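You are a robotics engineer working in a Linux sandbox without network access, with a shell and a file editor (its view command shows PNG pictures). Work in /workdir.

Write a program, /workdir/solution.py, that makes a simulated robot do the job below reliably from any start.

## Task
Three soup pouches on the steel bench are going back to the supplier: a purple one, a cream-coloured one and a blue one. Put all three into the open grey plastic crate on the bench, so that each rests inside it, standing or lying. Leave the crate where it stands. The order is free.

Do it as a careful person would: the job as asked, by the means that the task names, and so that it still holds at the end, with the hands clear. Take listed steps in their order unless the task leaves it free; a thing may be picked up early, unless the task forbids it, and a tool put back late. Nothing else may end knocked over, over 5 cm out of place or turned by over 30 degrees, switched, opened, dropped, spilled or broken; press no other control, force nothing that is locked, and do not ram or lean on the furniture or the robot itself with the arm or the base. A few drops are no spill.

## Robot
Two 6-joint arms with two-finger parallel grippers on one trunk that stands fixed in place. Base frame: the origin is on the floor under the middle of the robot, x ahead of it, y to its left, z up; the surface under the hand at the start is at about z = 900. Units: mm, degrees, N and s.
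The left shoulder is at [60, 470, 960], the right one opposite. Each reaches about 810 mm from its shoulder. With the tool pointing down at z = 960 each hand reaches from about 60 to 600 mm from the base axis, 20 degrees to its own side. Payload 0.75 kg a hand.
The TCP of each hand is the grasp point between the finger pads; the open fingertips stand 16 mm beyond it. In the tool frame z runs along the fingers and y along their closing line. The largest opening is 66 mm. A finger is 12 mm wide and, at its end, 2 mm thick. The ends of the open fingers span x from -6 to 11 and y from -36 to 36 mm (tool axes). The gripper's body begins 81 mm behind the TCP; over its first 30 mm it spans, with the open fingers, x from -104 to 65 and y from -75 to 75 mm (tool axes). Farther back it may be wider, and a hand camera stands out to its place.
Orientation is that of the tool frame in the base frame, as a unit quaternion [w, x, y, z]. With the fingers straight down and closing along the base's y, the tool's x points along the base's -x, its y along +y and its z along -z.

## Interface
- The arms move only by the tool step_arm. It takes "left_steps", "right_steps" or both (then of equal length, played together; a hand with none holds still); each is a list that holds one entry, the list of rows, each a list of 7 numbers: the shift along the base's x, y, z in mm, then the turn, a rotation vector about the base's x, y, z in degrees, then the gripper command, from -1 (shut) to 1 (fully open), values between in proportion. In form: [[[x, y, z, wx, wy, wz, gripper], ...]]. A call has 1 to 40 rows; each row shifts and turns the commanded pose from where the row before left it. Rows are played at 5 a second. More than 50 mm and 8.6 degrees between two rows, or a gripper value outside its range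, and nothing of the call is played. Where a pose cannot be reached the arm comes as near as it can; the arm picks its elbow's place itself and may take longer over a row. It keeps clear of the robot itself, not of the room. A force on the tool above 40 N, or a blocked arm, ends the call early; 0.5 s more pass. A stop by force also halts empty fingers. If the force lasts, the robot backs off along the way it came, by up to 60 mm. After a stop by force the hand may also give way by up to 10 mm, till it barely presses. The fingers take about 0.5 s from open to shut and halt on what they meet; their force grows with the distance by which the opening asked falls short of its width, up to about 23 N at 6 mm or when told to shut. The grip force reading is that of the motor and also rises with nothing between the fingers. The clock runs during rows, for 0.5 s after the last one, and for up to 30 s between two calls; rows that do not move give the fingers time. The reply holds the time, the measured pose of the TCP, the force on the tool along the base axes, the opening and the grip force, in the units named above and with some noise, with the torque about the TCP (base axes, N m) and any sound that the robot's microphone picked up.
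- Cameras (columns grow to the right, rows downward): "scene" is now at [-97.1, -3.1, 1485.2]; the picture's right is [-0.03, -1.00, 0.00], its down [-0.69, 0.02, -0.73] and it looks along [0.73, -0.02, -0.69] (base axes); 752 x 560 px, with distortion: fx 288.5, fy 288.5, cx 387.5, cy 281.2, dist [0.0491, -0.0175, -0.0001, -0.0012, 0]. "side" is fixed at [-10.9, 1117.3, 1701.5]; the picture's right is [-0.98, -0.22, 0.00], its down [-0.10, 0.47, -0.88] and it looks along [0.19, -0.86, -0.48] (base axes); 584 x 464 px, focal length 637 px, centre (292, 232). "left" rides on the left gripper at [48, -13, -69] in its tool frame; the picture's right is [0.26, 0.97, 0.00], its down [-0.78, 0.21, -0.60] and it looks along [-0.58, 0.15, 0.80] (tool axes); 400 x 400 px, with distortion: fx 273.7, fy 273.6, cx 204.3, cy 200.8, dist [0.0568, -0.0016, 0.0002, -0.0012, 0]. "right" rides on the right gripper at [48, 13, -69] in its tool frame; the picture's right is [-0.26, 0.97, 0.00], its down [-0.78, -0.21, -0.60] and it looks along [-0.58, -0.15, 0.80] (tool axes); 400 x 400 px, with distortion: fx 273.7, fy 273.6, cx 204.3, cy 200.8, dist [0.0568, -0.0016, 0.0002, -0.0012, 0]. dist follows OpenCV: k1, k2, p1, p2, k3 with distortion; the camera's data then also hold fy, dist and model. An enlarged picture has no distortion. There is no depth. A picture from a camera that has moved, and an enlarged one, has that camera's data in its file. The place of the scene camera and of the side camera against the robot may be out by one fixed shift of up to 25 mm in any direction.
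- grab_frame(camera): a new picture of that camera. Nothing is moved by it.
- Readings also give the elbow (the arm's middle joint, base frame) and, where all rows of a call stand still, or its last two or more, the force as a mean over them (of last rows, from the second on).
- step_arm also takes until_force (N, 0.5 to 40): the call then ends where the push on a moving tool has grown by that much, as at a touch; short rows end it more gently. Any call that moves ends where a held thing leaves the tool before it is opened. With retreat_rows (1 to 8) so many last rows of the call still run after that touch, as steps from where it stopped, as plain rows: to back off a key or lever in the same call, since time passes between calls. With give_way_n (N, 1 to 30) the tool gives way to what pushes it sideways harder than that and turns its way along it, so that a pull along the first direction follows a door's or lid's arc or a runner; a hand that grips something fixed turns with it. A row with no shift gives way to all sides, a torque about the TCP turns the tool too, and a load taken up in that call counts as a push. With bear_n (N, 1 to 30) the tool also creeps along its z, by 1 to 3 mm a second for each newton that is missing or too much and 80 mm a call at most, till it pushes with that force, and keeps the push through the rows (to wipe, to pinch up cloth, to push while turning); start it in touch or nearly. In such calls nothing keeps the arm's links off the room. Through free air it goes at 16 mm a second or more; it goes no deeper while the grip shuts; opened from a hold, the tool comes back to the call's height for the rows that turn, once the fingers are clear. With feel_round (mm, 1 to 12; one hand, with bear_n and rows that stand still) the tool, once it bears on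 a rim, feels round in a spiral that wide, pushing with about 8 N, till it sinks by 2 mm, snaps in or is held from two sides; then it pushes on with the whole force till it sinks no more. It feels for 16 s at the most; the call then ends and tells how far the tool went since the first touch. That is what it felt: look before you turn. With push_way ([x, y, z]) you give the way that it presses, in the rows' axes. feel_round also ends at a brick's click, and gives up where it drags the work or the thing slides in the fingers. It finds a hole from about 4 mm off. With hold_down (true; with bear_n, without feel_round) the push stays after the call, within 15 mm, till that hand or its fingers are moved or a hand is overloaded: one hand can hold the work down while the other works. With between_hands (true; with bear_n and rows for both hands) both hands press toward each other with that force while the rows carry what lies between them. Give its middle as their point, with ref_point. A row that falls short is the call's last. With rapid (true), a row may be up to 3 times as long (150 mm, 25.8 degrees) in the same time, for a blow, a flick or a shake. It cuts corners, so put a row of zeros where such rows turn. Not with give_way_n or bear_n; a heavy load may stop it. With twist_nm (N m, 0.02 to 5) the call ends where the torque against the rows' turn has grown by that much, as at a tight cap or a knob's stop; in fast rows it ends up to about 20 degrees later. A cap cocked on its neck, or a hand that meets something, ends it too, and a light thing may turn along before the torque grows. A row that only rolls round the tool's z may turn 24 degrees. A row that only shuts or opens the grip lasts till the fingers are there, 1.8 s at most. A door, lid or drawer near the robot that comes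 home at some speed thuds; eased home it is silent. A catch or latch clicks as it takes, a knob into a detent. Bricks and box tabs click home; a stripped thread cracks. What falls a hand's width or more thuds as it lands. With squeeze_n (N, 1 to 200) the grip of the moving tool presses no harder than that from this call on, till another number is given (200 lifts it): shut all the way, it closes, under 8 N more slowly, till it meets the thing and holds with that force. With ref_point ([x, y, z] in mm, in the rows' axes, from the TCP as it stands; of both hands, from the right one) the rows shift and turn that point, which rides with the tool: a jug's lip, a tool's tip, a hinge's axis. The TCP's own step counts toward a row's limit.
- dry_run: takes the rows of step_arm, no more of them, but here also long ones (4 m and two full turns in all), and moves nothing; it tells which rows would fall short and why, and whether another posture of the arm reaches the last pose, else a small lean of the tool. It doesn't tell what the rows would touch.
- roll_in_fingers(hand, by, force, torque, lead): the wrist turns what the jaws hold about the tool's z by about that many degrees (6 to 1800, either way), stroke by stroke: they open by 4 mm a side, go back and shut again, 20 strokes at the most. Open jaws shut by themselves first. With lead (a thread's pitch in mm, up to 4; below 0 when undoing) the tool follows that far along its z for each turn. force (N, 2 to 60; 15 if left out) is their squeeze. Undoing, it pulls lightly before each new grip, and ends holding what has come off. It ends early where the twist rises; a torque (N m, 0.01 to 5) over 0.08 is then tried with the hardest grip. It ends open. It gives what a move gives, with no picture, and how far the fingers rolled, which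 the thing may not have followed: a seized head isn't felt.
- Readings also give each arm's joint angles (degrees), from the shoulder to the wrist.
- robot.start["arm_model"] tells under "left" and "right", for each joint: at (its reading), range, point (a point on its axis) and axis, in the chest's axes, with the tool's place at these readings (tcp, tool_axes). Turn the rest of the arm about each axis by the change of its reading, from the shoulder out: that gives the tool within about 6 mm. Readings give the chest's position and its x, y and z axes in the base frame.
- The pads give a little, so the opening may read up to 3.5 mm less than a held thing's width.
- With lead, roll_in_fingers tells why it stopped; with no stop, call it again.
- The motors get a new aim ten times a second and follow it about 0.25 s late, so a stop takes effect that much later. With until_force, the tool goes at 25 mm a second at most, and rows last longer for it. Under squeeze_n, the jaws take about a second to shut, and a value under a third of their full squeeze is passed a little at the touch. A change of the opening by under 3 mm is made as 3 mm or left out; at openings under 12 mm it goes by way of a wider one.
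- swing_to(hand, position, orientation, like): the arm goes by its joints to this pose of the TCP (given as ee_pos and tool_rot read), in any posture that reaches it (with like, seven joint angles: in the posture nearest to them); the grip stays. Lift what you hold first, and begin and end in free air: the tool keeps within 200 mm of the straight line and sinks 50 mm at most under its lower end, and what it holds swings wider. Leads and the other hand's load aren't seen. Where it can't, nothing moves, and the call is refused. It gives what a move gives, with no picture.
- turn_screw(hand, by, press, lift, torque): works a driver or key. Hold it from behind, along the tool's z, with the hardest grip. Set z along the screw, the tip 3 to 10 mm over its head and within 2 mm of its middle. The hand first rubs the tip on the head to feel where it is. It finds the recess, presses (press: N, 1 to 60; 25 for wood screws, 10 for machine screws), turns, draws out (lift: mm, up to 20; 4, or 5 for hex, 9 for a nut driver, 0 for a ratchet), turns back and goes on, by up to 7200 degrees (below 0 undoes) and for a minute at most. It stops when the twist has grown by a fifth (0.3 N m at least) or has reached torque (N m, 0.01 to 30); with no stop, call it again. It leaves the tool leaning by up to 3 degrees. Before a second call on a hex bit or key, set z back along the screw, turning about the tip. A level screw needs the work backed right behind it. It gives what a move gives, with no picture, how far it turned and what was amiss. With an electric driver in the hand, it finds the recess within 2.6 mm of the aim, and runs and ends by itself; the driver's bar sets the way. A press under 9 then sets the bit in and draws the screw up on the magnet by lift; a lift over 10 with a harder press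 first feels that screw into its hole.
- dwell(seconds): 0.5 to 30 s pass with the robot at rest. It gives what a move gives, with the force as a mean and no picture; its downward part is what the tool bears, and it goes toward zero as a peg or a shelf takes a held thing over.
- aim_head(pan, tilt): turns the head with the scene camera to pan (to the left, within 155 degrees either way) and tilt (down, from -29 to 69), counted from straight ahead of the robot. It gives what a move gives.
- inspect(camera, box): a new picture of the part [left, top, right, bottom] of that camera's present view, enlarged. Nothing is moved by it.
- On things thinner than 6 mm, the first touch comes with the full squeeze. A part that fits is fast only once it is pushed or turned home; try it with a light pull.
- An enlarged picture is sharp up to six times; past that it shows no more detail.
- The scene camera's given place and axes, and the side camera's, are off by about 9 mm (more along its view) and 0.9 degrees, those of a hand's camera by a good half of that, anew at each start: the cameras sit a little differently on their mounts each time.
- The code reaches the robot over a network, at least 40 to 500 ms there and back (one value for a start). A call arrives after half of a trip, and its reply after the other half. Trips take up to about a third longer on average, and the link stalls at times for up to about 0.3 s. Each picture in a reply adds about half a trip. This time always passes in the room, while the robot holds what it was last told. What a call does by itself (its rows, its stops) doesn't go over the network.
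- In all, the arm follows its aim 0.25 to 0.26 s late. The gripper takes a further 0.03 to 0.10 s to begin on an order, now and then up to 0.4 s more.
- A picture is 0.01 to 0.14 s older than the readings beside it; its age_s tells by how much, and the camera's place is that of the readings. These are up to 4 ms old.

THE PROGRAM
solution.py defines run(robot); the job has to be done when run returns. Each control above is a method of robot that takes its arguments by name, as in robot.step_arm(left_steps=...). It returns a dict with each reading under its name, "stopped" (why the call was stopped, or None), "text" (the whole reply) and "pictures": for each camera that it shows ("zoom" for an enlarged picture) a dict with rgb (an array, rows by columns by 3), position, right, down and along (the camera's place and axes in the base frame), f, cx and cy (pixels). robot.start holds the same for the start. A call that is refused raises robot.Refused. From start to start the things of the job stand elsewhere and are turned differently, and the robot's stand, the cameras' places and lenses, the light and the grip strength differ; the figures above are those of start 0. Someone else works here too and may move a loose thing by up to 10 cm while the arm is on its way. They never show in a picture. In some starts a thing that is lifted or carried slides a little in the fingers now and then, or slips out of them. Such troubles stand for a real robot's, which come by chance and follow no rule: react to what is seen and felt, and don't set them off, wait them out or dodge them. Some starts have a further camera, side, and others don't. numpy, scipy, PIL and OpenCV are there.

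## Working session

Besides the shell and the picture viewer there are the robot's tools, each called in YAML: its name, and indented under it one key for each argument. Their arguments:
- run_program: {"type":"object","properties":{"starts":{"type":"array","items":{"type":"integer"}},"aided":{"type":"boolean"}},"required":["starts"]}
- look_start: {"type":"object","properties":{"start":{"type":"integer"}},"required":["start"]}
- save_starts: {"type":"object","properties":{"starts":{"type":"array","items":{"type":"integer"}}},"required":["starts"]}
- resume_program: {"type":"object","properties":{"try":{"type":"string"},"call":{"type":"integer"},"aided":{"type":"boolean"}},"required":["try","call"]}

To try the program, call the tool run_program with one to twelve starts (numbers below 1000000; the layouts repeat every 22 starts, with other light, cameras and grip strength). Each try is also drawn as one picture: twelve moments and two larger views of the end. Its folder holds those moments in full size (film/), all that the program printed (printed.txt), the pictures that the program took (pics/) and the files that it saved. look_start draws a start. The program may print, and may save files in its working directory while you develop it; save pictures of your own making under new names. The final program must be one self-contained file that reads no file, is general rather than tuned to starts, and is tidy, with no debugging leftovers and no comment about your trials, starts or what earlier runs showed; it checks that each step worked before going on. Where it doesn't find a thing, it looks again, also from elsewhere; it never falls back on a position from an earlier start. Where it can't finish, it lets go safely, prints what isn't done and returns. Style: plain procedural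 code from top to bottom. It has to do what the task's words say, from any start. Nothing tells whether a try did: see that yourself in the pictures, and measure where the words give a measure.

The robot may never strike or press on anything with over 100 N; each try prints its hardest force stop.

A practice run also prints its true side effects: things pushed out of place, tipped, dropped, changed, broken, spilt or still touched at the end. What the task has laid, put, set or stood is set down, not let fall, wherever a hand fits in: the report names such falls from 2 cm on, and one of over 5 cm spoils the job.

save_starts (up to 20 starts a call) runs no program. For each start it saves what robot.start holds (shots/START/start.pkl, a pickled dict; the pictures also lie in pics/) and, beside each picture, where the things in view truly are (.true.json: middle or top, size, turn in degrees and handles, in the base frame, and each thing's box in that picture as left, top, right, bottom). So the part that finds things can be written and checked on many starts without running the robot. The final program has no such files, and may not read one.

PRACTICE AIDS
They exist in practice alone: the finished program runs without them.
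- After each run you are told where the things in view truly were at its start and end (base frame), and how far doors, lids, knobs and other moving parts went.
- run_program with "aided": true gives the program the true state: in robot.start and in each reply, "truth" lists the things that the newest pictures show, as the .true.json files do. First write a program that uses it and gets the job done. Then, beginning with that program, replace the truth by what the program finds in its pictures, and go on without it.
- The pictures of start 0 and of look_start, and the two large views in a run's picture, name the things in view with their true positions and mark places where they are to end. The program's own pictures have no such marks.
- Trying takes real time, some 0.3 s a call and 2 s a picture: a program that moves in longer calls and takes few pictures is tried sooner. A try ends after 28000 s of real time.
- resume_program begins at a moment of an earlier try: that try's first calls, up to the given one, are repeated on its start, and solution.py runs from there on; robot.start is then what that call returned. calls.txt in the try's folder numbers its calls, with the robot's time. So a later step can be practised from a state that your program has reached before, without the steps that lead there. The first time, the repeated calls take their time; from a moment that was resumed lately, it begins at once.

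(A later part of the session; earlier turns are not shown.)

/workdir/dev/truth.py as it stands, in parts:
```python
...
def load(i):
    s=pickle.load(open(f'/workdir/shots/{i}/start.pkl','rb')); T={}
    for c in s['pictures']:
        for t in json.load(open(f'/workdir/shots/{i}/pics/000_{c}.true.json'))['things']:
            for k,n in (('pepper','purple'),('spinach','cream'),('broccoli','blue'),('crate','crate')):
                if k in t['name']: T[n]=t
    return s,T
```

run_program:
  starts: [1012,1013,1014,1015,1016,1017,1018,1019,1020,1021]

```text
start 1012: the program ran to its end; ended at 233 s after 93 calls; force stops 0; side effects: none; picture: runs/033_start1012/film.png
truly, at the start (base frame, mm): pepper bisque pouch middle [242.0, 235.0, 1000.0], turned -95.0 degrees; returns crate middle [380.0, -81.0, 985.0], turned -7.0 degrees; spinach soup pouch middle [366.0, -429.0, 1000.0], turned -14.0 degrees; broccoli soup pouch middle [317.0, 420.0, 993.0], turned -174.0 degrees; sponge middle [528.0, -490.0, 916.0]; thermometer key middle [530.0, 420.0, 919.0], slid to -0.0 (shut 0.0, open 2.0); probe thermometer middle [530.0, 330.0, 909.0], turned -90.0 degrees; tub lid middle [545.0, 570.0, 904.0], turned -90.0 degrees; print key middle [649.0, 465.0, 954.0], slid to -0.0 (shut 0.0, open 2.0); soup kettle heat dial middle [618.0, -320.0, 952.0], turned to 140.0 degrees (shut 210.0, open 0.0); printer switch middle [620.0, 380.0, 918.0], turned to -24.0 degrees (shut -24.0, open 24.0); feed key middle [649.0, 395.0, 954.0], slid to -0.0 (shut 0.0, open 2.0); tub lid middle [545.0, 710.0, 904.0], turned -90.0 degrees
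truly, at the end (base frame, mm): pepper bisque pouch middle [274.0, -55.0, 1012.0], turned -78.0 degrees; returns crate middle [380.0, -81.0, 985.0], turned -7.0 degrees; spinach soup pouch middle [417.0, -149.0, 1012.0], turned 5.0 degrees; broccoli soup pouch middle [383.0, -32.0, 1005.0], turned 144.0 degrees
truly, parts that move: thermometer key slides from 0 (shut) to 2 (open) mm: -0 at the start, -0 to -0 on the way, -0 at the end; print key slides from 0 (shut) to 2 (open) mm: -0 at the start, -0 to -0 on the way, -0 at the end; soup kettle heat dial turns from 210 (shut) to 0 (open) degrees: 140 at the start, 140 to 140 on the way, 140 at the end; printer switch turns from -24 (shut) to 24 (open) degrees: -24 at the start, -24 to -24 on the way, -24 at the end; feed key slides from 0 (shut) to 2 (open) mm: -0 at the start, -0 to -0 on the way, -0 at the end; top bench drawer unit drawer slides from 0 (shut) to 635 (open) mm: 0 at the start, 0 to 0 on the way, 0 at the end
All three pouches are in the crate.

start 1013: the program ran to its end; ended at 278 s after 111 calls; force stops 0; side effects: none; picture: runs/033_start1013/film.png
truly, at the start (base frame, mm): pepper bisque pouch middle [354.0, 166.0, 1000.0], turned 9.0 degrees; returns crate middle [420.0, -107.0, 985.0], turned 95.0 degrees; spinach soup pouch middle [372.0, -485.0, 1000.0], turned 110.0 degrees; broccoli soup pouch middle [447.0, 321.0, 993.0], turned 173.0 degrees; sponge middle [578.0, -490.0, 916.0]; thermometer key middle [580.0, 420.0, 919.0], slid to -0.0 (shut 0.0, open 2.0); probe thermometer middle [580.0, 330.0, 909.0], turned -90.0 degrees; tub lid middle [595.0, 570.0, 904.0], turned -90.0 degrees; soup kettle heat dial middle [668.0, -320.0, 952.0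], turned to 140.0 degrees (shut 210.0, open 0.0); print key middle [699.0, 465.0, 954.0], slid to -0.0 (shut 0.0, open 2.0)
truly, at the end (base frame, mm): pepper bisque pouch middle [360.0, -49.0, 1012.0], turned -65.0 degrees; returns crate middle [420.0, -107.0, 985.0], turned 95.0 degrees; spinach soup pouch middle [429.0, -208.0, 1012.0], turned -162.0 degrees; broccoli soup pouch middle [437.0, 1.0, 1005.0], turned 119.0 degrees
truly, parts that move: thermometer key slides from 0 (shut) to 2 (open) mm: -0 at the start, -0 to -0 on the way, -0 at the end; soup kettle heat dial turns from 210 (shut) to 0 (open) degrees: 140 at the start, 140 to 140 on the way, 140 at the end; print key slides from 0 (shut) to 2 (open) mm: -0 at the start, -0 to -0 on the way, -0 at the end; printer switch turns from -24 (shut) to 24 (open) degrees: -24 at the start, -24 to -24 on the way, -24 at the end; feed key slides from 0 (shut) to 2 (open) mm: -0 at the start, -0 to -0 on the way, -0 at the end; top bench drawer unit drawer slides from 0 (shut) to 635 (open) mm: 0 at the start, 0 to 0 on the way, 0 at the end; shop scale tare button slides from 0 (shut) to 2 (open) mm: -0 at the start, -0 to -0 on the way, -0 at the end; printer cover turns from 0 (shut) to 100 (open) degrees: -0 at the start, -0 to -0 on the way, -0 at the end
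All three pouches are in the crate.

start 1014: the program ran to its end; ended at 263 s after 95 calls; force stops 0; side effects: none; picture: runs/033_start1014/film.png
truly, at the start (base frame, mm): pepper bisque pouch middle [396.0, 253.0, 1000.0], turned -3.0 degrees; returns crate middle [468.0, -23.0, 985.0], turned -87.0 degrees; spinach soup pouch middle [423.0, -394.0, 1000.0], turned 73.0 degrees; broccoli soup pouch middle [411.0, 377.0, 993.0], turned -107.0 degrees; thermometer key middle [580.0, 470.0, 919.0], slid to -0.0 (shut 0.0, open 2.0); sponge middle [578.0, -440.0, 916.0]; probe thermometer middle [580.0, 380.0, 909.0], turned -90.0 degrees; tub lid middle [595.0, 620.0, 904.0], turned -90.0 degrees; printer switch middle [670.0, 430.0, 918.0], turned to -24.0 degrees (shut -24.0, open 24.0); feed key middle [699.0, 445.0, 954.0], slid to -0.0 (shut 0.0, open 2.0)
truly, at the end (base frame, mm): pepper bisque pouch middle [421.0, 36.0, 1012.0], turned -71.0 degrees; returns crate middle [468.0, -23.0, 985.0], turned -87.0 degrees; spinach soup pouch middle [461.0, -120.0, 1012.0], turned 15.0 degrees; broccoli soup pouch middle [539.0, 17.0, 1005.0], turned -49.0 degrees
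truly, parts that move: thermometer key slides from 0 (shut) to 2 (open) mm: -0 at the start, -0 to -0 on the way, -0 at the end; printer switch turns from -24 (shut) to 24 (open) degrees: -24 at the start, -24 to -24 on the way, -24 at the end; feed key slides from 0 (shut) to 2 (open) mm: -0 at the start, -0 to -0 on the way, -0 at the end; print key slides from 0 (shut) to 2 (open) mm: -0 at the start, -0 to -0 on the way, -0 at the end; top bench drawer unit drawer slides from 0 (shut) to 635 (open) mm: 0 at the start, 0 to 0 on the way, 0 at the end; soup kettle heat dial turns from 210 (shut) to 0 (open) degrees: 140 at the start, 140 to 140 on the way, 140 at the end
All three pouches are in the crate.

start 1015: the program ran to its end; ended at 338 s after 124 calls; force stops 0; side effects: none; picture: runs/033_start1015/film.png
truly, at the start (base frame, mm): pepper bisque pouch middle [409.0, 298.0, 1000.0], turned -141.0 degrees; returns crate middle [469.0, -87.0, 985.0], turned -174.0 degrees; spinach soup pouch middle [414.0, -448.0, 1000.0], turned 79.0 degrees; broccoli soup pouch middle [466.0, 454.0, 993.0], turned 94.0 degrees; thermometer key middle [630.0, 470.0, 919.0], slid to -0.0 (shut 0.0, open 2.0); sponge middle [628.0, -440.0, 916.0]; probe thermometer middle [630.0, 380.0, 909.0], turned -90.0 degrees
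truly, at the end (base frame, mm): pepper bisque pouch middle [417.0, -48.0, 1012.0], turned 132.0 degrees; returns crate middle [468.0, -87.0, 985.0], turned -174.0 degrees; spinach soup pouch middle [371.0, -181.0, 1012.0], turned 9.0 degrees; broccoli soup pouch middle [334.0, -62.0, 1005.0], turned 113.0 degrees
truly, parts that move: thermometer key slides from 0 (shut) to 2 (open) mm: -0 at the start, -0 to -0 on the way, -0 at the end; printer switch turns from -24 (shut) to 24 (open) degrees: -24 at the start, -24 to -24 on the way, -24 at the end; feed key slides from 0 (shut) to 2 (open) mm: -0 at the start, -0 to -0 on the way, -0 at the end; top bench drawer unit drawer slides from 0 (shut) to 635 (open) mm: 0 at the start, 0 to 0 on the way, 0 at the end; print key slides from 0 (shut) to 2 (open) mm: -0 at the start, -0 to -0 on the way, -0 at the end; shop scale tare button slides from 0 (shut) to 2 (open) mm: -0 at the start, -0 to -0 on the way, -0 at the end; soup kettle heat dial turns from 210 (shut) to 0 (open) degrees: 140 at the start, 140 to 140 on the way, 140 at the end
All three pouches are in the crate.

start 1016: the program ran to its end; ended at 314 s after 122 calls; force stops 0; side effects: none; picture: runs/033_start1016/film.png
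truly, at the start (base frame, mm): pepper bisque pouch middle [420.0, 131.0, 1000.0], turned -17.0 degrees; returns crate middle [442.0, -156.0, 985.0], turned -89.0 degrees; spinach soup pouch middle [395.0, -447.0, 1000.0], turned 177.0 degrees; broccoli soup pouch middle [328.0, 356.0, 993.0], turned 136.0 degrees; sponge middle [578.0, -490.0, 916.0]; thermometer key middle [580.0, 420.0, 919.0], slid to -0.0 (shut 0.0, open 2.0); probe thermometer middle [580.0, 330.0, 909.0], turned -90.0 degrees; tub lid middle [595.0, 570.0, 904.0], turned -90.0 degrees; print key middle [699.0, 465.0, 954.0], slid to -0.0 (shut 0.0, open 2.0); soup kettle heat dial middle [668.0, -320.0, 952.0], turned to 140.0 degrees (shut 210.0, open 0.0)
truly, at the end (base frame, mm): pepper bisque pouch middle [416.0, -46.0, 1012.0], turned -44.0 degrees; returns crate middle [436.0, -154.0, 985.0], turned -88.0 degrees; spinach soup pouch middle [394.0, -247.0, 1012.0], turned -136.0 degrees; broccoli soup pouch middle [342.0, -66.0, 1005.0], turned 113.0 degrees
truly, parts that move: thermometer key slides from 0 (shut) to 2 (open) mm: -0 at the start, -0 to -0 on the way, -0 at the end; print key slides from 0 (shut) to 2 (open) mm: -0 at the start, -0 to -0 on the way, -0 at the end; soup kettle heat dial turns from 210 (shut) to 0 (open) degrees: 140 at the start, 140 to 140 on the way, 140 at the end; printer switch turns from -24 (shut) to 24 (open) degrees: -24 at the start, -24 to -24 on the way, -24 at the end; feed key slides from 0 (shut) to 2 (open) mm: -0 at the start, -0 to -0 on the way, -0 at the end; top bench drawer unit drawer slides from 0 (shut) to 635 (open) mm: 0 at the start, 0 to 0 on the way, 0 at the end
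All three pouches are in the crate.

start 1017: the program ran to its end; ended at 290 s after 122 calls; force stops 0; side effects: none; picture: runs/033_start1017/film.png
truly, at the start (base frame, mm): pepper bisque pouch middle [425.0, 223.0, 1000.0], turned -176.0 degrees; returns crate middle [434.0, -59.0, 985.0], turned -179.0 degrees; spinach soup pouch middle [479.0, -343.0, 1000.0], turned -6.0 degrees; broccoli soup pouch middle [389.0, 349.0, 993.0], turned -156.0 degrees; thermometer key middle [580.0, 470.0, 919.0], slid to -0.0 (shut 0.0, open 2.0); sponge middle [578.0, -440.0, 916.0]; probe thermometer middle [580.0, 380.0, 909.0], turned -90.0 degrees; tub lid middle [595.0, 620.0, 904.0], turned -90.0 degrees; printer switch middle [670.0, 430.0, 918.0], turned to -24.0 degrees (shut -24.0, open 24.0); feed key middle [699.0, 445.0, 954.0], slid to -0.0 (shut 0.0, open 2.0)
truly, at the end (base frame, mm): pepper bisque pouch middle [321.0, -41.0, 1012.0], turned 103.0 degrees; returns crate middle [434.0, -59.0, 985.0], turned -179.0 degrees; spinach soup pouch middle [475.0, -123.0, 1012.0], turned 10.0 degrees; broccoli soup pouch middle [413.0, -5.0, 1005.0], turned 143.0 degrees
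truly, parts that move: thermometer key slides from 0 (shut) to 2 (open) mm: -0 at the start, -0 to -0 on the way, -0 at the end; printer switch turns from -24 (shut) to 24 (open) degrees: -24 at the start, -24 to -24 on the way, -24 at the end; feed key slides from 0 (shut) to 2 (open) mm: -0 at the start, -0 to -0 on the way, -0 at the end; print key slides from 0 (shut) to 2 (open) mm: -0 at the start, -0 to -0 on the way, -0 at the end; top bench drawer unit drawer slides from 0 (shut) to 635 (open) mm: 0 at the start, 0 to 0 on the way, 0 at the end; soup kettle heat dial turns from 210 (shut) to 0 (open) degrees: 140 at the start, 140 to 140 on the way, 140 at the end
All three pouches are in the crate.

start 1018: the program ran to its end; ended at 268 s after 99 calls; force stops 0; side effects: none; picture: runs/033_start1018/film.png
truly, at the start (base frame, mm): pepper bisque pouch middle [402.0, 267.0, 1000.0], turned 149.0 degrees; returns crate middle [490.0, -60.0, 985.0], turned -174.0 degrees; spinach soup pouch middle [415.0, -370.0, 1000.0], turned -30.0 degrees; broccoli soup pouch middle [344.0, 486.0, 993.0], turned 95.0 degrees; thermometer key middle [630.0, 520.0, 919.0], slid to -0.0 (shut 0.0, open 2.0); probe thermometer middle [630.0, 430.0, 909.0], turned -90.0 degrees; sponge middle [628.0, -390.0, 916.0]
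truly, at the end (base frame, mm): pepper bisque pouch middle [357.0, -37.0, 1012.0], turned 101.0 degrees; returns crate middle [490.0, -60.0, 985.0], turned -174.0 degrees; spinach soup pouch middle [426.0, -156.0, 1012.0], turned 14.0 degrees; broccoli soup pouch middle [487.0, -58.0, 1005.0], turned -29.0 degrees
truly, parts that move: thermometer key slides from 0 (shut) to 2 (open) mm: -0 at the start, -0 to -0 on the way, -0 at the end; printer switch turns from -24 (shut) to 24 (open) degrees: -24 at the start, -24 to -24 on the way, -24 at the end; print key slides from 0 (shut) to 2 (open) mm: -0 at the start, -0 to -0 on the way, -0 at the end; feed key slides from 0 (shut) to 2 (open) mm: -0 at the start, -0 to -0 on the way, -0 at the end; top bench drawer unit drawer slides from 0 (shut) to 635 (open) mm: 0 at the start, 0 to 0 on the way, 0 at the end; soup kettle heat dial turns from 210 (shut) to 0 (open) degrees: 140 at the start, 140 to 140 on the way, 140 at the end
All three pouches are in the crate.

start 1019: the program ran to its end; ended at 267 s after 92 calls; force stops 0; side effects: none; picture: runs/033_start1019/film.png
truly, at the start (base frame, mm): pepper bisque pouch middle [271.0, 341.0, 1000.0], turned -97.0 degrees; returns crate middle [381.0, -68.0, 985.0], turned 162.0 degrees; spinach soup pouch middle [381.0, -441.0, 1000.0], turned -88.0 degrees; broccoli soup pouch middle [430.0, 359.0, 993.0], turned -4.0 degrees; thermometer key middle [530.0, 470.0, 919.0], slid to -0.0 (shut 0.0, open 2.0); sponge middle [528.0, -440.0, 916.0]; probe thermometer middle [530.0, 380.0, 909.0], turned -90.0 degrees; tub lid middle [545.0, 620.0, 904.0], turned -90.0 degrees; printer switch middle [620.0, 430.0, 918.0], turned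 to -24.0 degrees (shut -24.0, open 24.0); feed key middle [649.0, 445.0, 954.0], slid to -0.0 (shut 0.0, open 2.0); print key middle [649.0, 515.0, 954.0], slid to -0.0 (shut 0.0, open 2.0); soup kettle heat dial middle [618.0, -270.0, 952.0], turned to 140.0 degrees (shut 210.0, open 0.0)
truly, at the end (base frame, mm): pepper bisque pouch middle [293.0, -72.0, 1012.0], turned -55.0 degrees; returns crate middle [381.0, -68.0, 985.0], turned 162.0 degrees; spinach soup pouch middle [481.0, -98.0, 1012.0], turned -130.0 degrees; broccoli soup pouch middle [371.0, 20.0, 1005.0], turned -70.0 degrees; thermometer key middle [530.0, 470.0, 919.0], slid to -0.0 (shut 0.0, open 2.0)
truly, parts that move: thermometer key slides from 0 (shut) to 2 (open) mm: -0 at the start, -0 to -0 on the way, -0 at the end; printer switch turns from -24 (shut) to 24 (open) degrees: -24 at the start, -24 to -24 on the way, -24 at the end; feed key slides from 0 (shut) to 2 (open) mm: -0 at the start, -0 to -0 on the way, -0 at the end; print key slides from 0 (shut) to 2 (open) mm: -0 at the start, -0 to -0 on the way, -0 at the end; soup kettle heat dial turns from 210 (shut) to 0 (open) degrees: 140 at the start, 140 to 140 on the way, 140 at the end; top bench drawer unit drawer slides from 0 (shut) to 635 (open) mm: 0 at the start, 0 to 0 on the way, 0 at the end; printer cover turns from 0 (shut) to 100 (open) degrees: -0 at the start, -0 to -0 on the way, -0 at the end
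All three pouches are in the crate.

start 1020: the program ran to its end; ended at 254 s after 94 calls; force stops 0; side effects: none; picture: runs/033_start1020/film.png
truly, at the start (base frame, mm): pepper bisque pouch middle [381.0, 185.0, 1000.0], turned 174.0 degrees; returns crate middle [488.0, -38.0, 985.0], turned 7.0 degrees; spinach soup pouch middle [557.0, -352.0, 1000.0], turned -178.0 degrees; broccoli soup pouch middle [410.0, 394.0, 993.0], turned -96.0 degrees; sponge middle [628.0, -490.0, 916.0]; thermometer key middle [630.0, 420.0, 919.0], slid to -0.0 (shut 0.0, open 2.0); probe thermometer middle [630.0, 330.0, 909.0], turned -90.0 degrees; tub lid middle [645.0, 570.0, 904.0], turned -90.0 degrees
truly, at the end (base frame, mm): pepper bisque pouch middle [357.0, -32.0, 1012.0], turned 107.0 degrees; returns crate middle [488.0, -38.0, 985.0], turned 7.0 degrees; spinach soup pouch middle [535.0, -93.0, 1012.0], turned -157.0 degrees; broccoli soup pouch middle [446.0, 6.0, 1005.0], turned -36.0 degrees
truly, parts that move: thermometer key slides from 0 (shut) to 2 (open) mm: -0 at the start, -0 to -0 on the way, -0 at the end; printer switch turns from -24 (shut) to 24 (open) degrees: -24 at the start, -24 to -24 on the way, -24 at the end; print key slides from 0 (shut) to 2 (open) mm: -0 at the start, -0 to -0 on the way, -0 at the end; feed key slides from 0 (shut) to 2 (open) mm: -0 at the start, -0 to -0 on the way, -0 at the end; top bench drawer unit drawer slides from 0 (shut) to 635 (open) mm: 0 at the start, 0 to 0 on the way, 0 at the end; shop scale tare button slides from 0 (shut) to 2 (open) mm: -0 at the start, -0 to -0 on the way, -0 at the end; soup kettle heat dial turns from 210 (shut) to 0 (open) degrees: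 140 at the start, 140 to 140 on the way, 140 at the end
All three pouches are in the crate.

start 1021: the program ran to its end; ended at 277 s after 98 calls; force stops 0; side effects: none; picture: runs/033_start1021/film.png
truly, at the start (base frame, mm): pepper bisque pouch middle [385.0, 175.0, 1000.0], turned -22.0 degrees; returns crate middle [421.0, -106.0, 985.0], turned -2.0 degrees; spinach soup pouch middle [384.0, -382.0, 1000.0], turned 147.0 degrees; broccoli soup pouch middle [394.0, 471.0, 993.0], turned 108.0 degrees; thermometer key middle [580.0, 470.0, 919.0], slid to -0.0 (shut 0.0, open 2.0); sponge middle [578.0, -440.0, 916.0]; probe thermometer middle [580.0, 380.0, 909.0], turned -90.0 degrees; tub lid middle [595.0, 620.0, 904.0], turned -90.0 degrees; printer switch middle [670.0, 430.0, 918.0], turned to -24.0 degrees (shut -24.0, open 24.0); feed key middle [699.0, 445.0, 954.0], slid to -0.0 (shut 0.0, open 2.0)
truly, at the end (base frame, mm): pepper bisque pouch middle [300.0, -76.0, 1012.0], turned -86.0 degrees; returns crate middle [421.0, -106.0, 985.0], turned -2.0 degrees; spinach soup pouch middle [516.0, -124.0, 1012.0], turned -110.0 degrees; broccoli soup pouch middle [390.0, -74.0, 1005.0], turned 120.0 degrees
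truly, parts that move: thermometer key slides from 0 (shut) to 2 (open) mm: -0 at the start, -0 to -0 on the way, -0 at the end; printer switch turns from -24 (shut) to 24 (open) degrees: -24 at the start, -24 to -24 on the way, -24 at the end; feed key slides from 0 (shut) to 2 (open) mm: -0 at the start, -0 to -0 on the way, -0 at the end; print key slides from 0 (shut) to 2 (open) mm: -0 at the start, -0 to -0 on the way, -0 at the end; shop scale tare button slides from 0 (shut) to 2 (open) mm: -0 at the start, -0 to -0 on the way, -0 at the end; top bench drawer unit drawer slides from 0 (shut) to 635 (open) mm: 0 at the start, 0 to 0 on the way, 0 at the end; soup kettle heat dial turns from 210 (shut) to 0 (open) degrees: 140 at the start, 140 to 140 on the way, 140 at the end
All three pouches are in the crate.
```

```bash
cd /workdir && cmp solution.py dev/bak/solution_final_v1.py && echo same; ls runs/033_start1012 runs/033_start1012/film; for s in $(seq 1012 1021); do echo "$s: $(cat runs/033_start$s/printed.txt | tr '\n' '|')"; done; python3 -c "
from PIL import Image
im=Image.open('runs/033_start1012/film.png'); print(im.size)"; ls dev | head -80; python3 - <<'E'
import json,glob
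f=sorted(glob.glob('shots/*/pics/*scene*.true.json'))[0]
d=json.load(open(f))
items=d if isinstance(d,list) else d.get('things',d)
for t in items:
    s=json.dumps(t)
    if 'pouch' in s or 'crate' in s: print(s[:500])
E
```

```text
same
runs/033_start1012:
calls.txt
film
film.png
pics
printed.txt
solution.py

runs/033_start1012/film:
00_0s.png
01_14s.png
02_54s.png
03_66s.png
04_77s.png
05_97s.png
06_123s.png
07_141s.png
08_167s.png
09_187s.png
10_214s.png
11_233s.png
1012: All three pouches are in the crate.|
1013: All three pouches are in the crate.|
1014: All three pouches are in the crate.|
1015: All three pouches are in the crate.|
1016: All three pouches are in the crate.|
1017: All three pouches are in the crate.|
1018: All three pouches are in the crate.|
1019: All three pouches are in the crate.|
1020: All three pouches are in the crate.|
1021: All three pouches are in the crate.|
(1280, 1000)
D.pkl
W0.pkl
W20.pkl
a.png
aided_main.py
bak
base.py
build.sh
bx.sh
c0.py
c1.py
c2.py
c3.py
ed.py
hooks.py
k0.py
k1.py
k2.py
k3.py
logm.py
m0.png
m1.png
m2.png
m3.png
mont.py
o1.txt
o2.txt
old_p1.py
old_p3.py
p1_head.py
p2_vision.py
p3_motion.py
p4_main.py
plan_test.py
pnp.py
q1.py
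q2.py
q3.py
reach.py
t_plan.py
t_scene.py
truth.py
v0.py
wid.py
x_desc.py
x_drop.py
x_grip.py
x_lean.py
x_lift.py
x_lift2.py
x_lift3.py
x_lift4.py
{"name": "pepper bisque pouch", "centre": [242.0, 235.0, 1000.0], "size": [160.0, 57.0, 200.0], "yaw": -95.0, "tilt": 0, "foot_top_z": [900.0, 1100.0], "box": [214, 315, 319, 385]}
{"name": "returns crate", "centre": [380.0, -81.0, 985.0], "size": [400.0, 300.0, 170.0], "yaw": -7.0, "tilt": 0, "foot_top_z": [900.0, 1070.0], "handles": [[186.0, -58.0, 1055.0], [574.0, -104.0, 1055.0]], "box": [340, 222, 510, 397]}
{"name": "spinach soup pouch", "centre": [366.0, -429.0, 1000.0], "size": [160.0, 57.0, 200.0], "yaw": -14.0, "tilt": 0, "foot_top_z": [900.0, 1100.0], "box": [541, 240, 602, 344]}
{"name": "broccoli soup pouch", "centre": [317.0, 420.0, 993.0], "size": [130.0, 57.0, 186.0], "yaw": -174.0, "tilt": 0, "foot_top_z": [900.0, 1086.0], "box": [163, 275, 231, 370]}
```

```bash
cd /workdir && python3 - <<'E'
import numpy as np
from PIL import Image, ImageDraw
R={1012:((380,-81,-7),[(274,-55,-78,160),(417,-149,5,160),(383,-32,144,130)]),
1013:((420,-107,95),[(360,-49,-65,160),(429,-208,-162,160),(437,1,119,130)]),
1014:((468,-23,-87),[(421,36,-71,160),(461,-120,15,160),(539,17,-49,130)]),
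1015:((468,-87,-174),[(417,-48,132,160),(371,-181,9,160),(334,-62,113,130)]),
1016:((436,-154,-88),[(416,-46,-44,160),(394,-247,-136,160),(342,-66,113,130)]),
1017:((434,-59,-179),[(321,-41,103,160),(475,-123,10,160),(413,-5,143,130)]),
1018:((490,-60,-174),[(357,-37,101,160),(426,-156,14,160),(487,-58,-29,130)]),
1019:((381,-68,162),[(293,-72,-55,160),(481,-98,-130,160),(371,20,-70,130)]),
1020:((488,-38,7),[(357,-32,107,160),(535,-93,-157,160),(446,6,-36,130)]),
1021:((421,-106,-2),[(300,-76,-86,160),(516,-124,-110,160),(390,-74,120,130)])}
def rot(a):
    a=np.radians(a);return np.array([[np.cos(a),-np.sin(a)],[np.sin(a),np.cos(a)]])
for s,(c,ps) in R.items():
    out=[]
    for x,y,a,w in ps:
        pts=np.array([[w/2,0],[-w/2,0],[0,28.5],[0,-28.5]])@rot(a).T+[x,y]
        q=(pts-c[:2])@rot(c[2])
        out.append(round(float(min((200-abs(q[:,0])).min(),(150-abs(q[:,1])).min()))))
    print(s,'mm inside outer wall',out)
M=Image.new('RGB',(4*480,3*360),'white')
for i,s in enumerate(R):
    im=Image.open(f'runs/033_start{s}/film.png').convert('RGB')
    t=im.crop((0,520,640,1000)).resize((480,360))
    ImageDraw.Draw(t).text((5,340),str(s),fill='red')
    M.paste(t,((i%4)*480,(i//4)*360))
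M.save('dev/end033.png')
E
```

```text
1012 mm inside outer wall [61, 59, 69]
1013 mm inside outer wall [62, 71, 35]
1014 mm inside outer wall [62, 60, 37]
1015 mm inside outer wall [41, 14, 42]
1016 mm inside outer wall [34, 45, 33]
1017 mm inside outer wall [52, 57, 56]
1018 mm inside outer wall [34, 33, 110]
1019 mm inside outer wall [54, 66, 18]
1020 mm inside outer wall [43, 62, 57]
1021 mm inside outer wall [45, 59, 64]
```

View /workdir/dev/end033.png

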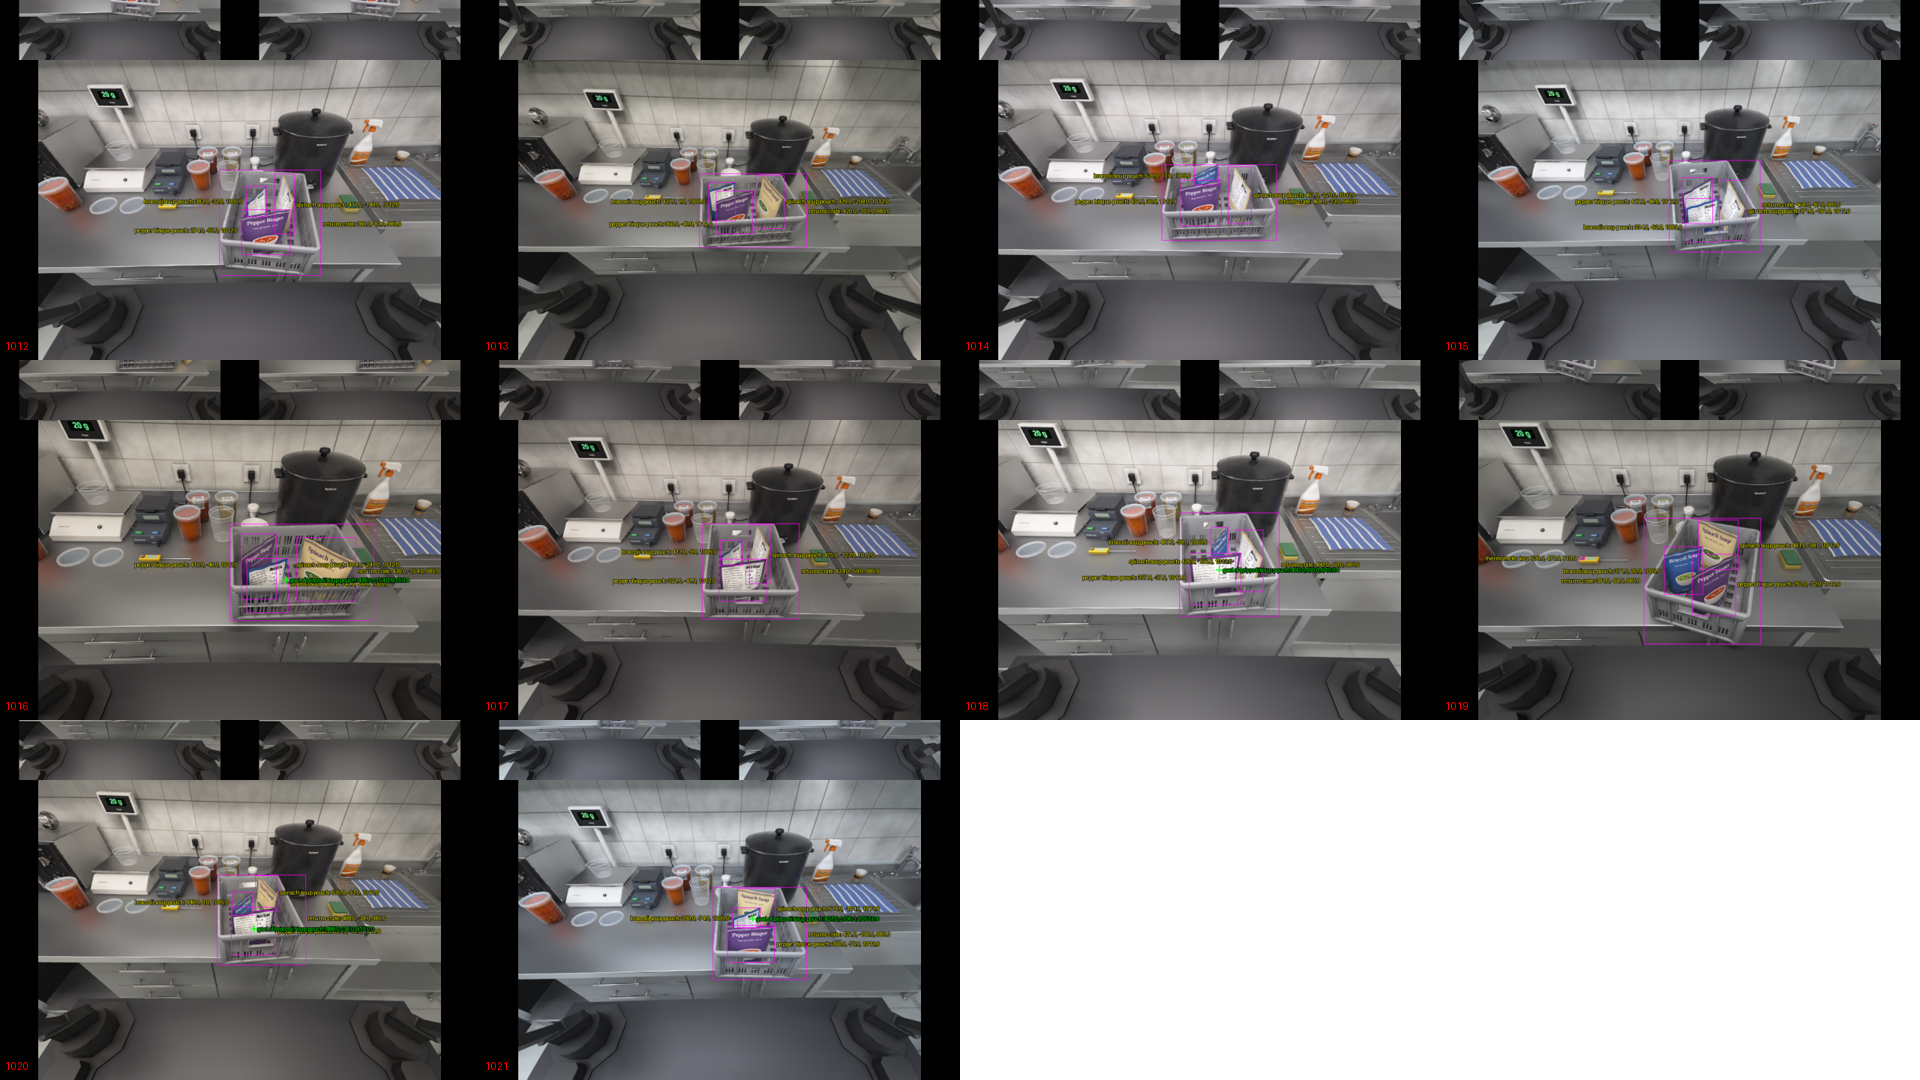

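View /workdir/runs/033_start1016/film.png

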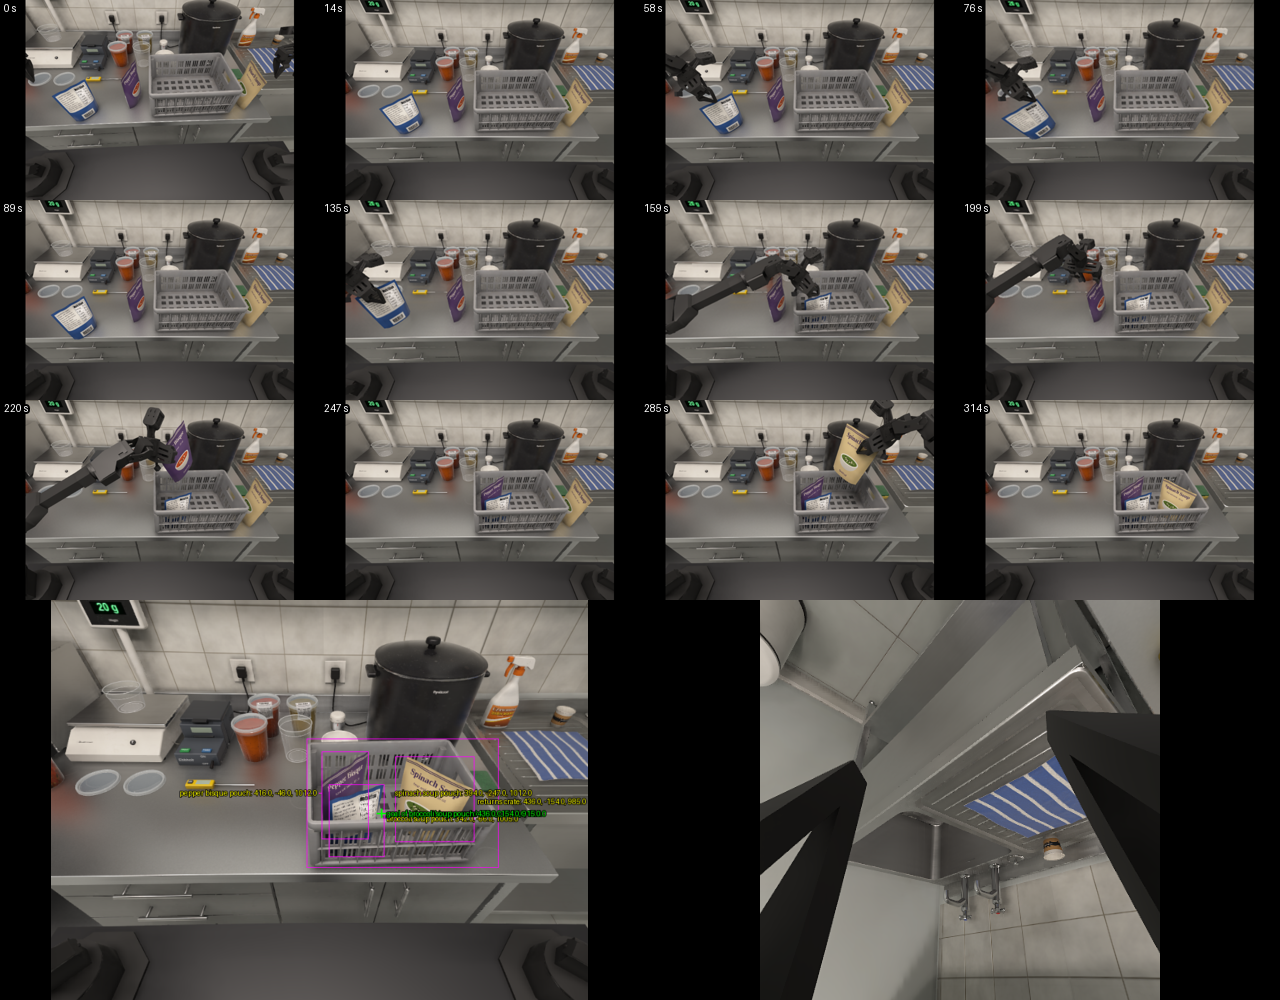

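```bash
cd /workdir && head -c 1200 runs/033_start1016/calls.txt; echo; echo ...; sed -n 18,45p runs/033_start1016/calls.txt | cut -c1-220; echo; for d in runs/032_start10* runs/033_start10*; do echo "$d calls=$(wc -l < $d/calls.txt) $(grep -i -c -E 'left the|slip|thud|stopped' $d/calls.txt)"; done
```

```text
1 3.6 s step_arm
2 7.3 s step_arm
3 8.4 s aim_head
4 8.6 s grab_frame
5 14.1 s grab_frame
6 15.3 s inspect
7 17.7 s inspect
8 20.9 s inspect
9 27.4 s step_arm
10 27.5 s grab_frame
11 55.8 s step_arm
12 56.9 s step_arm
13 57.9 s step_arm
14 58.0 s grab_frame
15 58.3 s inspect
16 61.4 s step_arm
17 62.4 s step_arm
18 64.4 s step_arm
19 70.7 s step_arm
20 71.7 s step_arm
21 72.8 s step_arm
22 73.8 s step_arm
23 74.8 s step_arm
24 75.9 s step_arm
25 77.7 s step_arm
26 79.5 s step_arm
27 82.0 s step_arm
28 83.8 s step_arm
29 88.4 s step_arm
30 88.5 s grab_frame
31 88.8 s inspect
32 89.4 s inspect
33 89.9 s inspect
34 96.2 s step_arm
35 96.3 s grab_frame
36 123.5 s step_arm
37 123.6 s grab_frame
38 123.8 s inspect
39 126.9 s step_arm
40 128.8 s step_arm
41 135.0 s step_arm
42 140.9 s step_arm
43 141.0 s grab_frame
44 141.3 s inspect
45 146.3 s step_arm
46 147.3 s step_arm
47 148.4 s step_arm
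48 149.4 s step_arm
49 150.4 s step_arm
50 151.5 s step_arm
51 152.5 s step_arm
52 154.3 s step_arm
53 156.0 s step_arm
54 159.0 s step_arm
55 160.9 s step_arm
56 168.1 s step_arm
57 168.2 s grab_frame
58 168.6 s inspect
59 169.1 s inspect
60 169.7 s inspect
61 175.2 s inspect
62 181.9 s step_arm
63 
...
18 64.4 s step_arm
19 70.7 s step_arm
20 71.7 s step_arm
21 72.8 s step_arm
22 73.8 s step_arm
23 74.8 s step_arm
24 75.9 s step_arm
25 77.7 s step_arm
26 79.5 s step_arm
27 82.0 s step_arm
28 83.8 s step_arm
29 88.4 s step_arm
30 88.5 s grab_frame
31 88.8 s inspect
32 89.4 s inspect
33 89.9 s inspect
34 96.2 s step_arm
35 96.3 s grab_frame
36 123.5 s step_arm
37 123.6 s grab_frame
38 123.8 s inspect
39 126.9 s step_arm
40 128.8 s step_arm
41 135.0 s step_arm
42 140.9 s step_arm
43 141.0 s grab_frame
44 141.3 s inspect
45 146.3 s step_arm

runs/032_start1000 calls=100 0
runs/032_start1001 calls=94 0
runs/032_start1002 calls=95 0
runs/032_start1003 calls=96 0
runs/032_start1004 calls=98 0
runs/032_start1005 calls=93 0
runs/032_start1006 calls=105 0
runs/032_start1007 calls=93 0
runs/032_start1008 calls=95 0
runs/032_start1009 calls=120 0
runs/032_start1010 calls=94 0
runs/032_start1011 calls=100 0
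runs/033_start1012 calls=93 0
runs/033_start1013 calls=111 0
runs/033_start1014 calls=95 0
runs/033_start1015 calls=124 0
runs/033_start1016 calls=122 0
runs/033_start1017 calls=122 0
runs/033_start1018 calls=99 0
runs/033_start1019 calls=92 0
runs/033_start1020 calls=94 0
runs/033_start1021 calls=98 0
```

```bash
cd /workdir && cat dev/p4_main.py
```

```text
# ---------------------------------------------------------------- the steps of the job

def holding(arm):
    return arm["grip"] == SHUT and arm["width"] > 1.5


def slid(arm):
    """How much lower the pouch hangs than in a full grip, by its thickness between the fingers."""
    return max(arm["full width"] - arm["width"], 0) / POUCH_TAPER


def park(robot, arm):
    """Takes the open hand up and aside, out of the scene camera's way."""
    side = np.sign(arm["shoulder"][1])
    aside = np.array([*(arm["shoulder"][:2] + [170, 130 * side]), BENCH + 320, side * 35 * DEG, 20 * DEG])
    for extra in (0, 6 * DEG, 12 * DEG):
        up = told(arm)
        up[2], up[4] = max(up[2], BENCH + 290), max(up[4], 15 * DEG) + extra
        if move(robot, arm, [within_reach(arm, up), aside], step=45):
            return


def first_look(robot):
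    """What is known of the world once the crate has been found; None if it isn't."""
    for pan, nod, least_score in ((0, 0, 0.7), (20, 8, 0.7), (-20, -8, 0.7), (0, 0, 0.5)):
        tilt = HEAD_TILT + nod
        robot.aim_head(pan=pan, tilt=tilt)
        world = calibrate_scene_camera(robot.grab_frame(camera="scene")["pictures"]["scene"], least_score)
        if world:
            return {**world, "pan": pan, "tilt": tilt, "last seen": {},
                    "tries": dict.fromkeys(POUCH_SIZE, 0), "doubts": dict.fromkeys(POUCH_SIZE, 0)}
    return None


def take_view(robot, world, pan):
    """Takes a new picture with the scene camera, its head turned by the pan."""
    if (pan, HEAD_TILT) != (world["pan"], world["tilt"]):
        robot.aim_head(pan=pan, tilt=HEAD_TILT)
        world.update(pan=pan, tilt=HEAD_TILT)
    world["picture"] = corrected(robot.grab_frame(camera="scene")["pictures"]["scene"], world["mount"])


def in_crate(world, name, place):
    return place is not None and over_crate(world["crate"], pouch_middle(name, place))


def locate_pouch(robot, world, name, last):
    """The pouch's place in the present view, tried first where it last was; None if it isn't seen."""
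    fits = [] if last is None else [check_pouch(robot, world, name, last)]
    if not fits or fits[0][1] < 0.7:
        guess = search_pouch(world, name, last)
        fits += [] if guess is None else [check_pouch(robot, world, name, guess)]
    if in_crate(world, name, last):  # partly hidden there: only a much better fit elsewhere counts
        return best_of([fits[0], *[(place, score - 0.2) for place, score in fits[1:]]])[0]
    return best_of(fits)[0] if fits and best_of(fits)[1] > 0.5 else None


def track_crate(world):
    """How far the crate has gone, by the newest picture; None if it isn't seen. What stands in it goes along."""
    last, crate = world["crate"], find_crate(world["picture"], world["crate"])
    if crate is None:
        return None
    turn = wrap(crate[2] - last[2], np.pi)
    for place in {**world["last seen"], **world["pouches"]}.values():
        if over_crate(last, place):
            place[:2] = crate[:2] + in_crate_axes(last, place) @ flat_axes(last[2] + turn)
            place[3] += turn
    world["crate"] = crate
    return np.linalg.norm(crate[:2] - last[:2]) + 200 * abs(turn)


def crate_stayed(robot, world):
    take_view(robot, world, 0)
    return (track_crate(world) or 0) < 12


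def survey(robot, world):
    """Finds the crate and the pouches anew, turning the head for what is missing. False without the crate."""
    world["last seen"].update(world["pouches"])
    crate_seen, world["pouches"] = False, {}
    for pan in (0, 25, -25):
        take_view(robot, world, pan)
        note("survey", pic=world["picture"])  # DEV
        crate_seen = crate_seen or track_crate(world) is not None
        for name in [name for name in POUCH_SIZE if crate_seen and name not in world["pouches"]]:
            place = locate_pouch(robot, world, name, world["last seen"].get(name))
            if place is not None:
                world["pouches"][name] = place
        if len(world["pouches"]) == len(POUCH_SIZE):
            break
    note("world", world=world)  # DEV
    return crate_seen


def sight_pouch(robot, world, arm, name):
    """The pouch's place as the hand's camera sees it; None if it isn't seen where the scene camera saw it.

    The difference between the two also tells how far the scene camera is out, which is then made up for.
    """
    place, fits = world["pouches"][name], []
    for look in plan_looks(arm, name, place, plan_pick(arm, name, place, world), world):
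        if move(robot, arm, [look], OPEN, step=45):
            picture = robot.grab_frame(camera=arm["hand"])["pictures"][arm["hand"]]
            fits.append(fit_pouch_by_hand(picture, name, place, arm["pose"][:3], [14, 14, 6, 4 * DEG, 3 * DEG, 3 * DEG]))
            note("look", name=name, arm=arm, pic=picture, guess=place, change=fits[-1][0], score=fits[-1][1])  # DEV
            if fits[-1][1] > 0.55:
                break
    if not fits or best_of(fits)[1] < 0.35:
        return None
    change, mount = best_of(fits)[0], world["mount"]
    sighted, shift = place + change * [1, 1, 0, 1, 0, 0], change[:2] / (mount["sightings"] + 1.5)
    world["mount"] = {**mount, "shift": mount["shift"] + [*shift, 0], "sightings": mount["sightings"] + 1}
    for known in (world["crate"], *world["pouches"].values()):
        known[:2] += shift
    return sighted


def pouch_stayed(robot, world, name):
    """False if the pouch's outline is gone from its place, or fits clearly better somewhere near it."""
    last = world["pouches"][name]
    picture = close_up(robot, world, pouch_middle(name, last), 170)
    score = outline_scorer(picture, name, last)
    there = fit_resting_pouch(score, world["crate"], last, 6, 4 * DEG)[1]
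    nearby = fit_resting_pouch(score, world["crate"], last, 60, 25 * DEG)[1]
    note("pre", name=name, pic=picture, guess=last, score=there, nearby=nearby)  # DEV
    return there > max(0.3, nearby - 0.12)


def grip_pouch(robot, world, arm, name, pick):
    """Lowers the fingers over the seam and shuts them, if nothing was moved meanwhile. True if they hold it well."""
    above = upward(pick, LIFT)
    if not (move(robot, arm, [above]) and settle(robot, arm, above)):
        return False
    if not crate_stayed(robot, world):
        return False
    if world["doubts"][name] < 2 and not pouch_stayed(robot, world, name):  # the arm may only be hiding it
        world["doubts"][name] += 1
        return False
    grip = upward(pick, shortfall(pick[4]))
    if not (move(robot, arm, [told(arm) + grip - above], step=20) and settle(robot, arm, grip, within=5)):
        return False
    set_grip(robot, arm, SHUT)
    arm["full width"] = arm["width"] + POUCH_TAPER * shortfall(pick[4])
    note("shut", name=name, arm=arm)  # DEV
    return 11 < arm["width"] < 32


def lift_pouch(robot, arm):
    """Raises the pouch gently and straight up. True if it has stayed put in the fingers."""
    before = slid(arm)
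    rose = move(robot, arm, [upward(told(arm), LIFT + 6)], step=4)
    note("lift", arm=arm)  # DEV
    return rose and holding(arm) and slid(arm) < before + 14


def carry(robot, arm, way, step):
    """Takes the pouch through the poses, making up for the arm's sag and its own slide. False if it is lost or held up.

    After a stop the rest is tried with more lean, which bends the arm. The poses passed are kept as the way back.
    """
    poses = spaced(arm, [arm["trail"][-1], *way], step)
    for extra in (0, 4 * DEG, 8 * DEG):
        if not holding(arm):
            break
        goals = [within_reach(arm, upward(pose, slid(arm))) + [0, 0, SAG, 0, extra] for pose in poses]
        free = move(robot, arm, goals, step=step)
        note("way", arm=arm, goal=goals[-1])  # DEV
        passed = len(poses) if free else np.linalg.norm(poses[:, :3] - arm["pose"][:3], axis=1).argmin()
        arm["trail"] += list(poses[:passed])
        if free:
            return holding(arm) and arm["pose"][2] < goals[-1][2] + 20
        poses = poses[passed:]
    return False


def carry_back(robot, arm, keep):
    """Takes the pouch back the way it came, till only so many poses of that way are left."""
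    carry(robot, arm, arm["trail"][keep - 1:][::-1], 28)
    del arm["trail"][keep:]


def lower_till_borne(robot, arm, floor):
    """Lowers the hand in short steps till it follows no more, at about the height given or on something higher."""
    halts = -1  # the joints' friction may swallow the first step
    for _ in range(50):
        before = arm["pose"][2]
        free = move(robot, arm, [upward(told(arm), -8)], step=12)
        halts = halts + 1 if before - arm["pose"][2] < 3 or not free else 0
        above = arm["pose"][2] - slid(arm) - floor
        note("step", arm=arm, went=before - arm["pose"][2], floor=floor + slid(arm))  # DEV
        if not holding(arm) or halts >= (1 if above < 15 else 3) or above < -25:
            return


def let_go(robot, arm):
    """Eases the push, opens the fingers by a little and then further, and draws them up off the pouch."""
    if holding(arm):
        move(robot, arm, [upward(told(arm), 5)])
    if arm["grip"] == SHUT:
        set_grip(robot, arm, min((arm["width"] + 10) / 33 - 1, OPEN))
        set_grip(robot, arm, max(arm["grip"], 0.3))
    up = upward(told(arm), LIFT + 25)
    up[:2] -= 35 * np.sin(up[4]) * direction(up[3])
    up[2] = min(up[2], max(told(arm)[2], BENCH + 280))
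    up = within_reach(arm, up)
    move(robot, arm, [up], step=20)
    move(robot, arm, [up], OPEN)


def set_in_crate(robot, world, arm, name, over, down):
    """Sees where the pouch really hangs, and lowers it into its slot. True once the crate bears it."""
    tips = arm["pose"][:3]
    place = np.array([*tips[:2], tips[2] - hang(name) - slid(arm), arm["pose"][3], -swing(over[4]), 0])
    picture = close_up(robot, world, place[:3] + [0, 0, 100], 180)
    change, score = fit_pouch_by_hand(picture, name, place, tips, [9, 9, 7, 3 * DEG, 9 * DEG, 2 * DEG])
    note("held", name=name, arm=arm, pic=picture, guess=place, change=change, score=score)  # DEV
    error = np.append(change[:3], [0, 0]) if score > 0.4 else np.zeros(5)
    over, down = over - error * [1, 1, 0, 0, 0], down - error
    if not carry(robot, arm, [over, upward(down, HOVER)], 26):
        return False
    lower_till_borne(robot, arm, down[2])
    note("touch", name=name, arm=arm)  # DEV
    if not holding(arm) or arm["pose"][2] > down[2] + slid(arm) + POUCH_THICKNESS + 10:
        return False
    world["pouches"][name] = np.array([*(arm["pose"][:2] + error[:2]), CRATE_FLOOR, down[3], 0, 0])
    return True


def transfer(robot, world, jobs):
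    """One try at the first job. It ends with the pouch borne by the crate or the bench, or out of the fingers."""
    (arm, name), mount = jobs[0], world["mount"]
    place = sight_pouch(robot, world, arm, name)
    if place is None and world["tries"][name] > 1:  # the scene camera has seen it there anew, and has to do alone
        place = world["pouches"][name]
    pick = None if place is None else plan_pick(arm, name, place, world)
    if pick is None:
        return
    lifted = upward(pick, LIFT)
    over, down = plan_slots(jobs, world)
    way = plan_carry(arm, name, lifted, over, world)
    note("plan", name=name, pick=pick, over=over, down=down)  # DEV
    if not grip_pouch(robot, world, arm, name, pick):
        world["mount"] = mount
        return
    if lift_pouch(robot, arm):
        arm["trail"] = [lifted]
        for _ in range(3):
            if not carry(robot, arm, way, 38):
                break
            way_over = len(arm["trail"])
            if not crate_stayed(robot, world):
                over, down = plan_slots(jobs, world)
                way = plan_carry(arm, name, arm["trail"][-1], over, world)
            elif set_in_crate(robot, world, arm, name, over, down):
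                return
            else:
                carry_back(robot, arm, way_over)
                way = [over]
        carry_back(robot, arm, 1)
    if holding(arm):
        lower_till_borne(robot, arm, pick[2])


def open_jobs(arms, world):
    """(arm, name) for the pouches that stand on the bench within reach, each arm's nearest first."""
    jobs = []
    for name, place in world["pouches"].items():
        arm = min(arms, key=lambda arm: np.linalg.norm(place[:2] - arm["shoulder"][:2]))
        standing = not in_crate(world, name, place) and not is_lying(place)
        if standing and world["tries"][name] < 9 and plan_pick(arm, name, place, world) is not None:
            jobs.append((arm["hand"], np.linalg.norm(place[:2] - arm["shoulder"][:2]), arm, name))
    return [job[2:] for job in sorted(jobs, key=lambda job: job[:2])]


def run(robot):
    arms = [new_arm(robot.start, hand) for hand in ("left", "right")]
    for arm in arms:
        park(robot, arm)
    world = first_look(robot)
    while world and survey(robot, world):
        jobs = open_jobs(arms, world)
        if not jobs:
            left = [name for name in POUCH_SIZE if not in_crate(world, name, world["pouches"].get(name))]
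            print("Not done, as not in the crate: " + ", ".join(left) if left else "All three pouches are in the crate.")
            return
        arm, name = jobs[0]
        world["tries"][name] += 1
        transfer(robot, world, jobs)
        let_go(robot, arm)
        note("gone", name=name, arm=arm)  # DEV
        park(robot, arm)
    print("Not done: the crate can't be found.")
```

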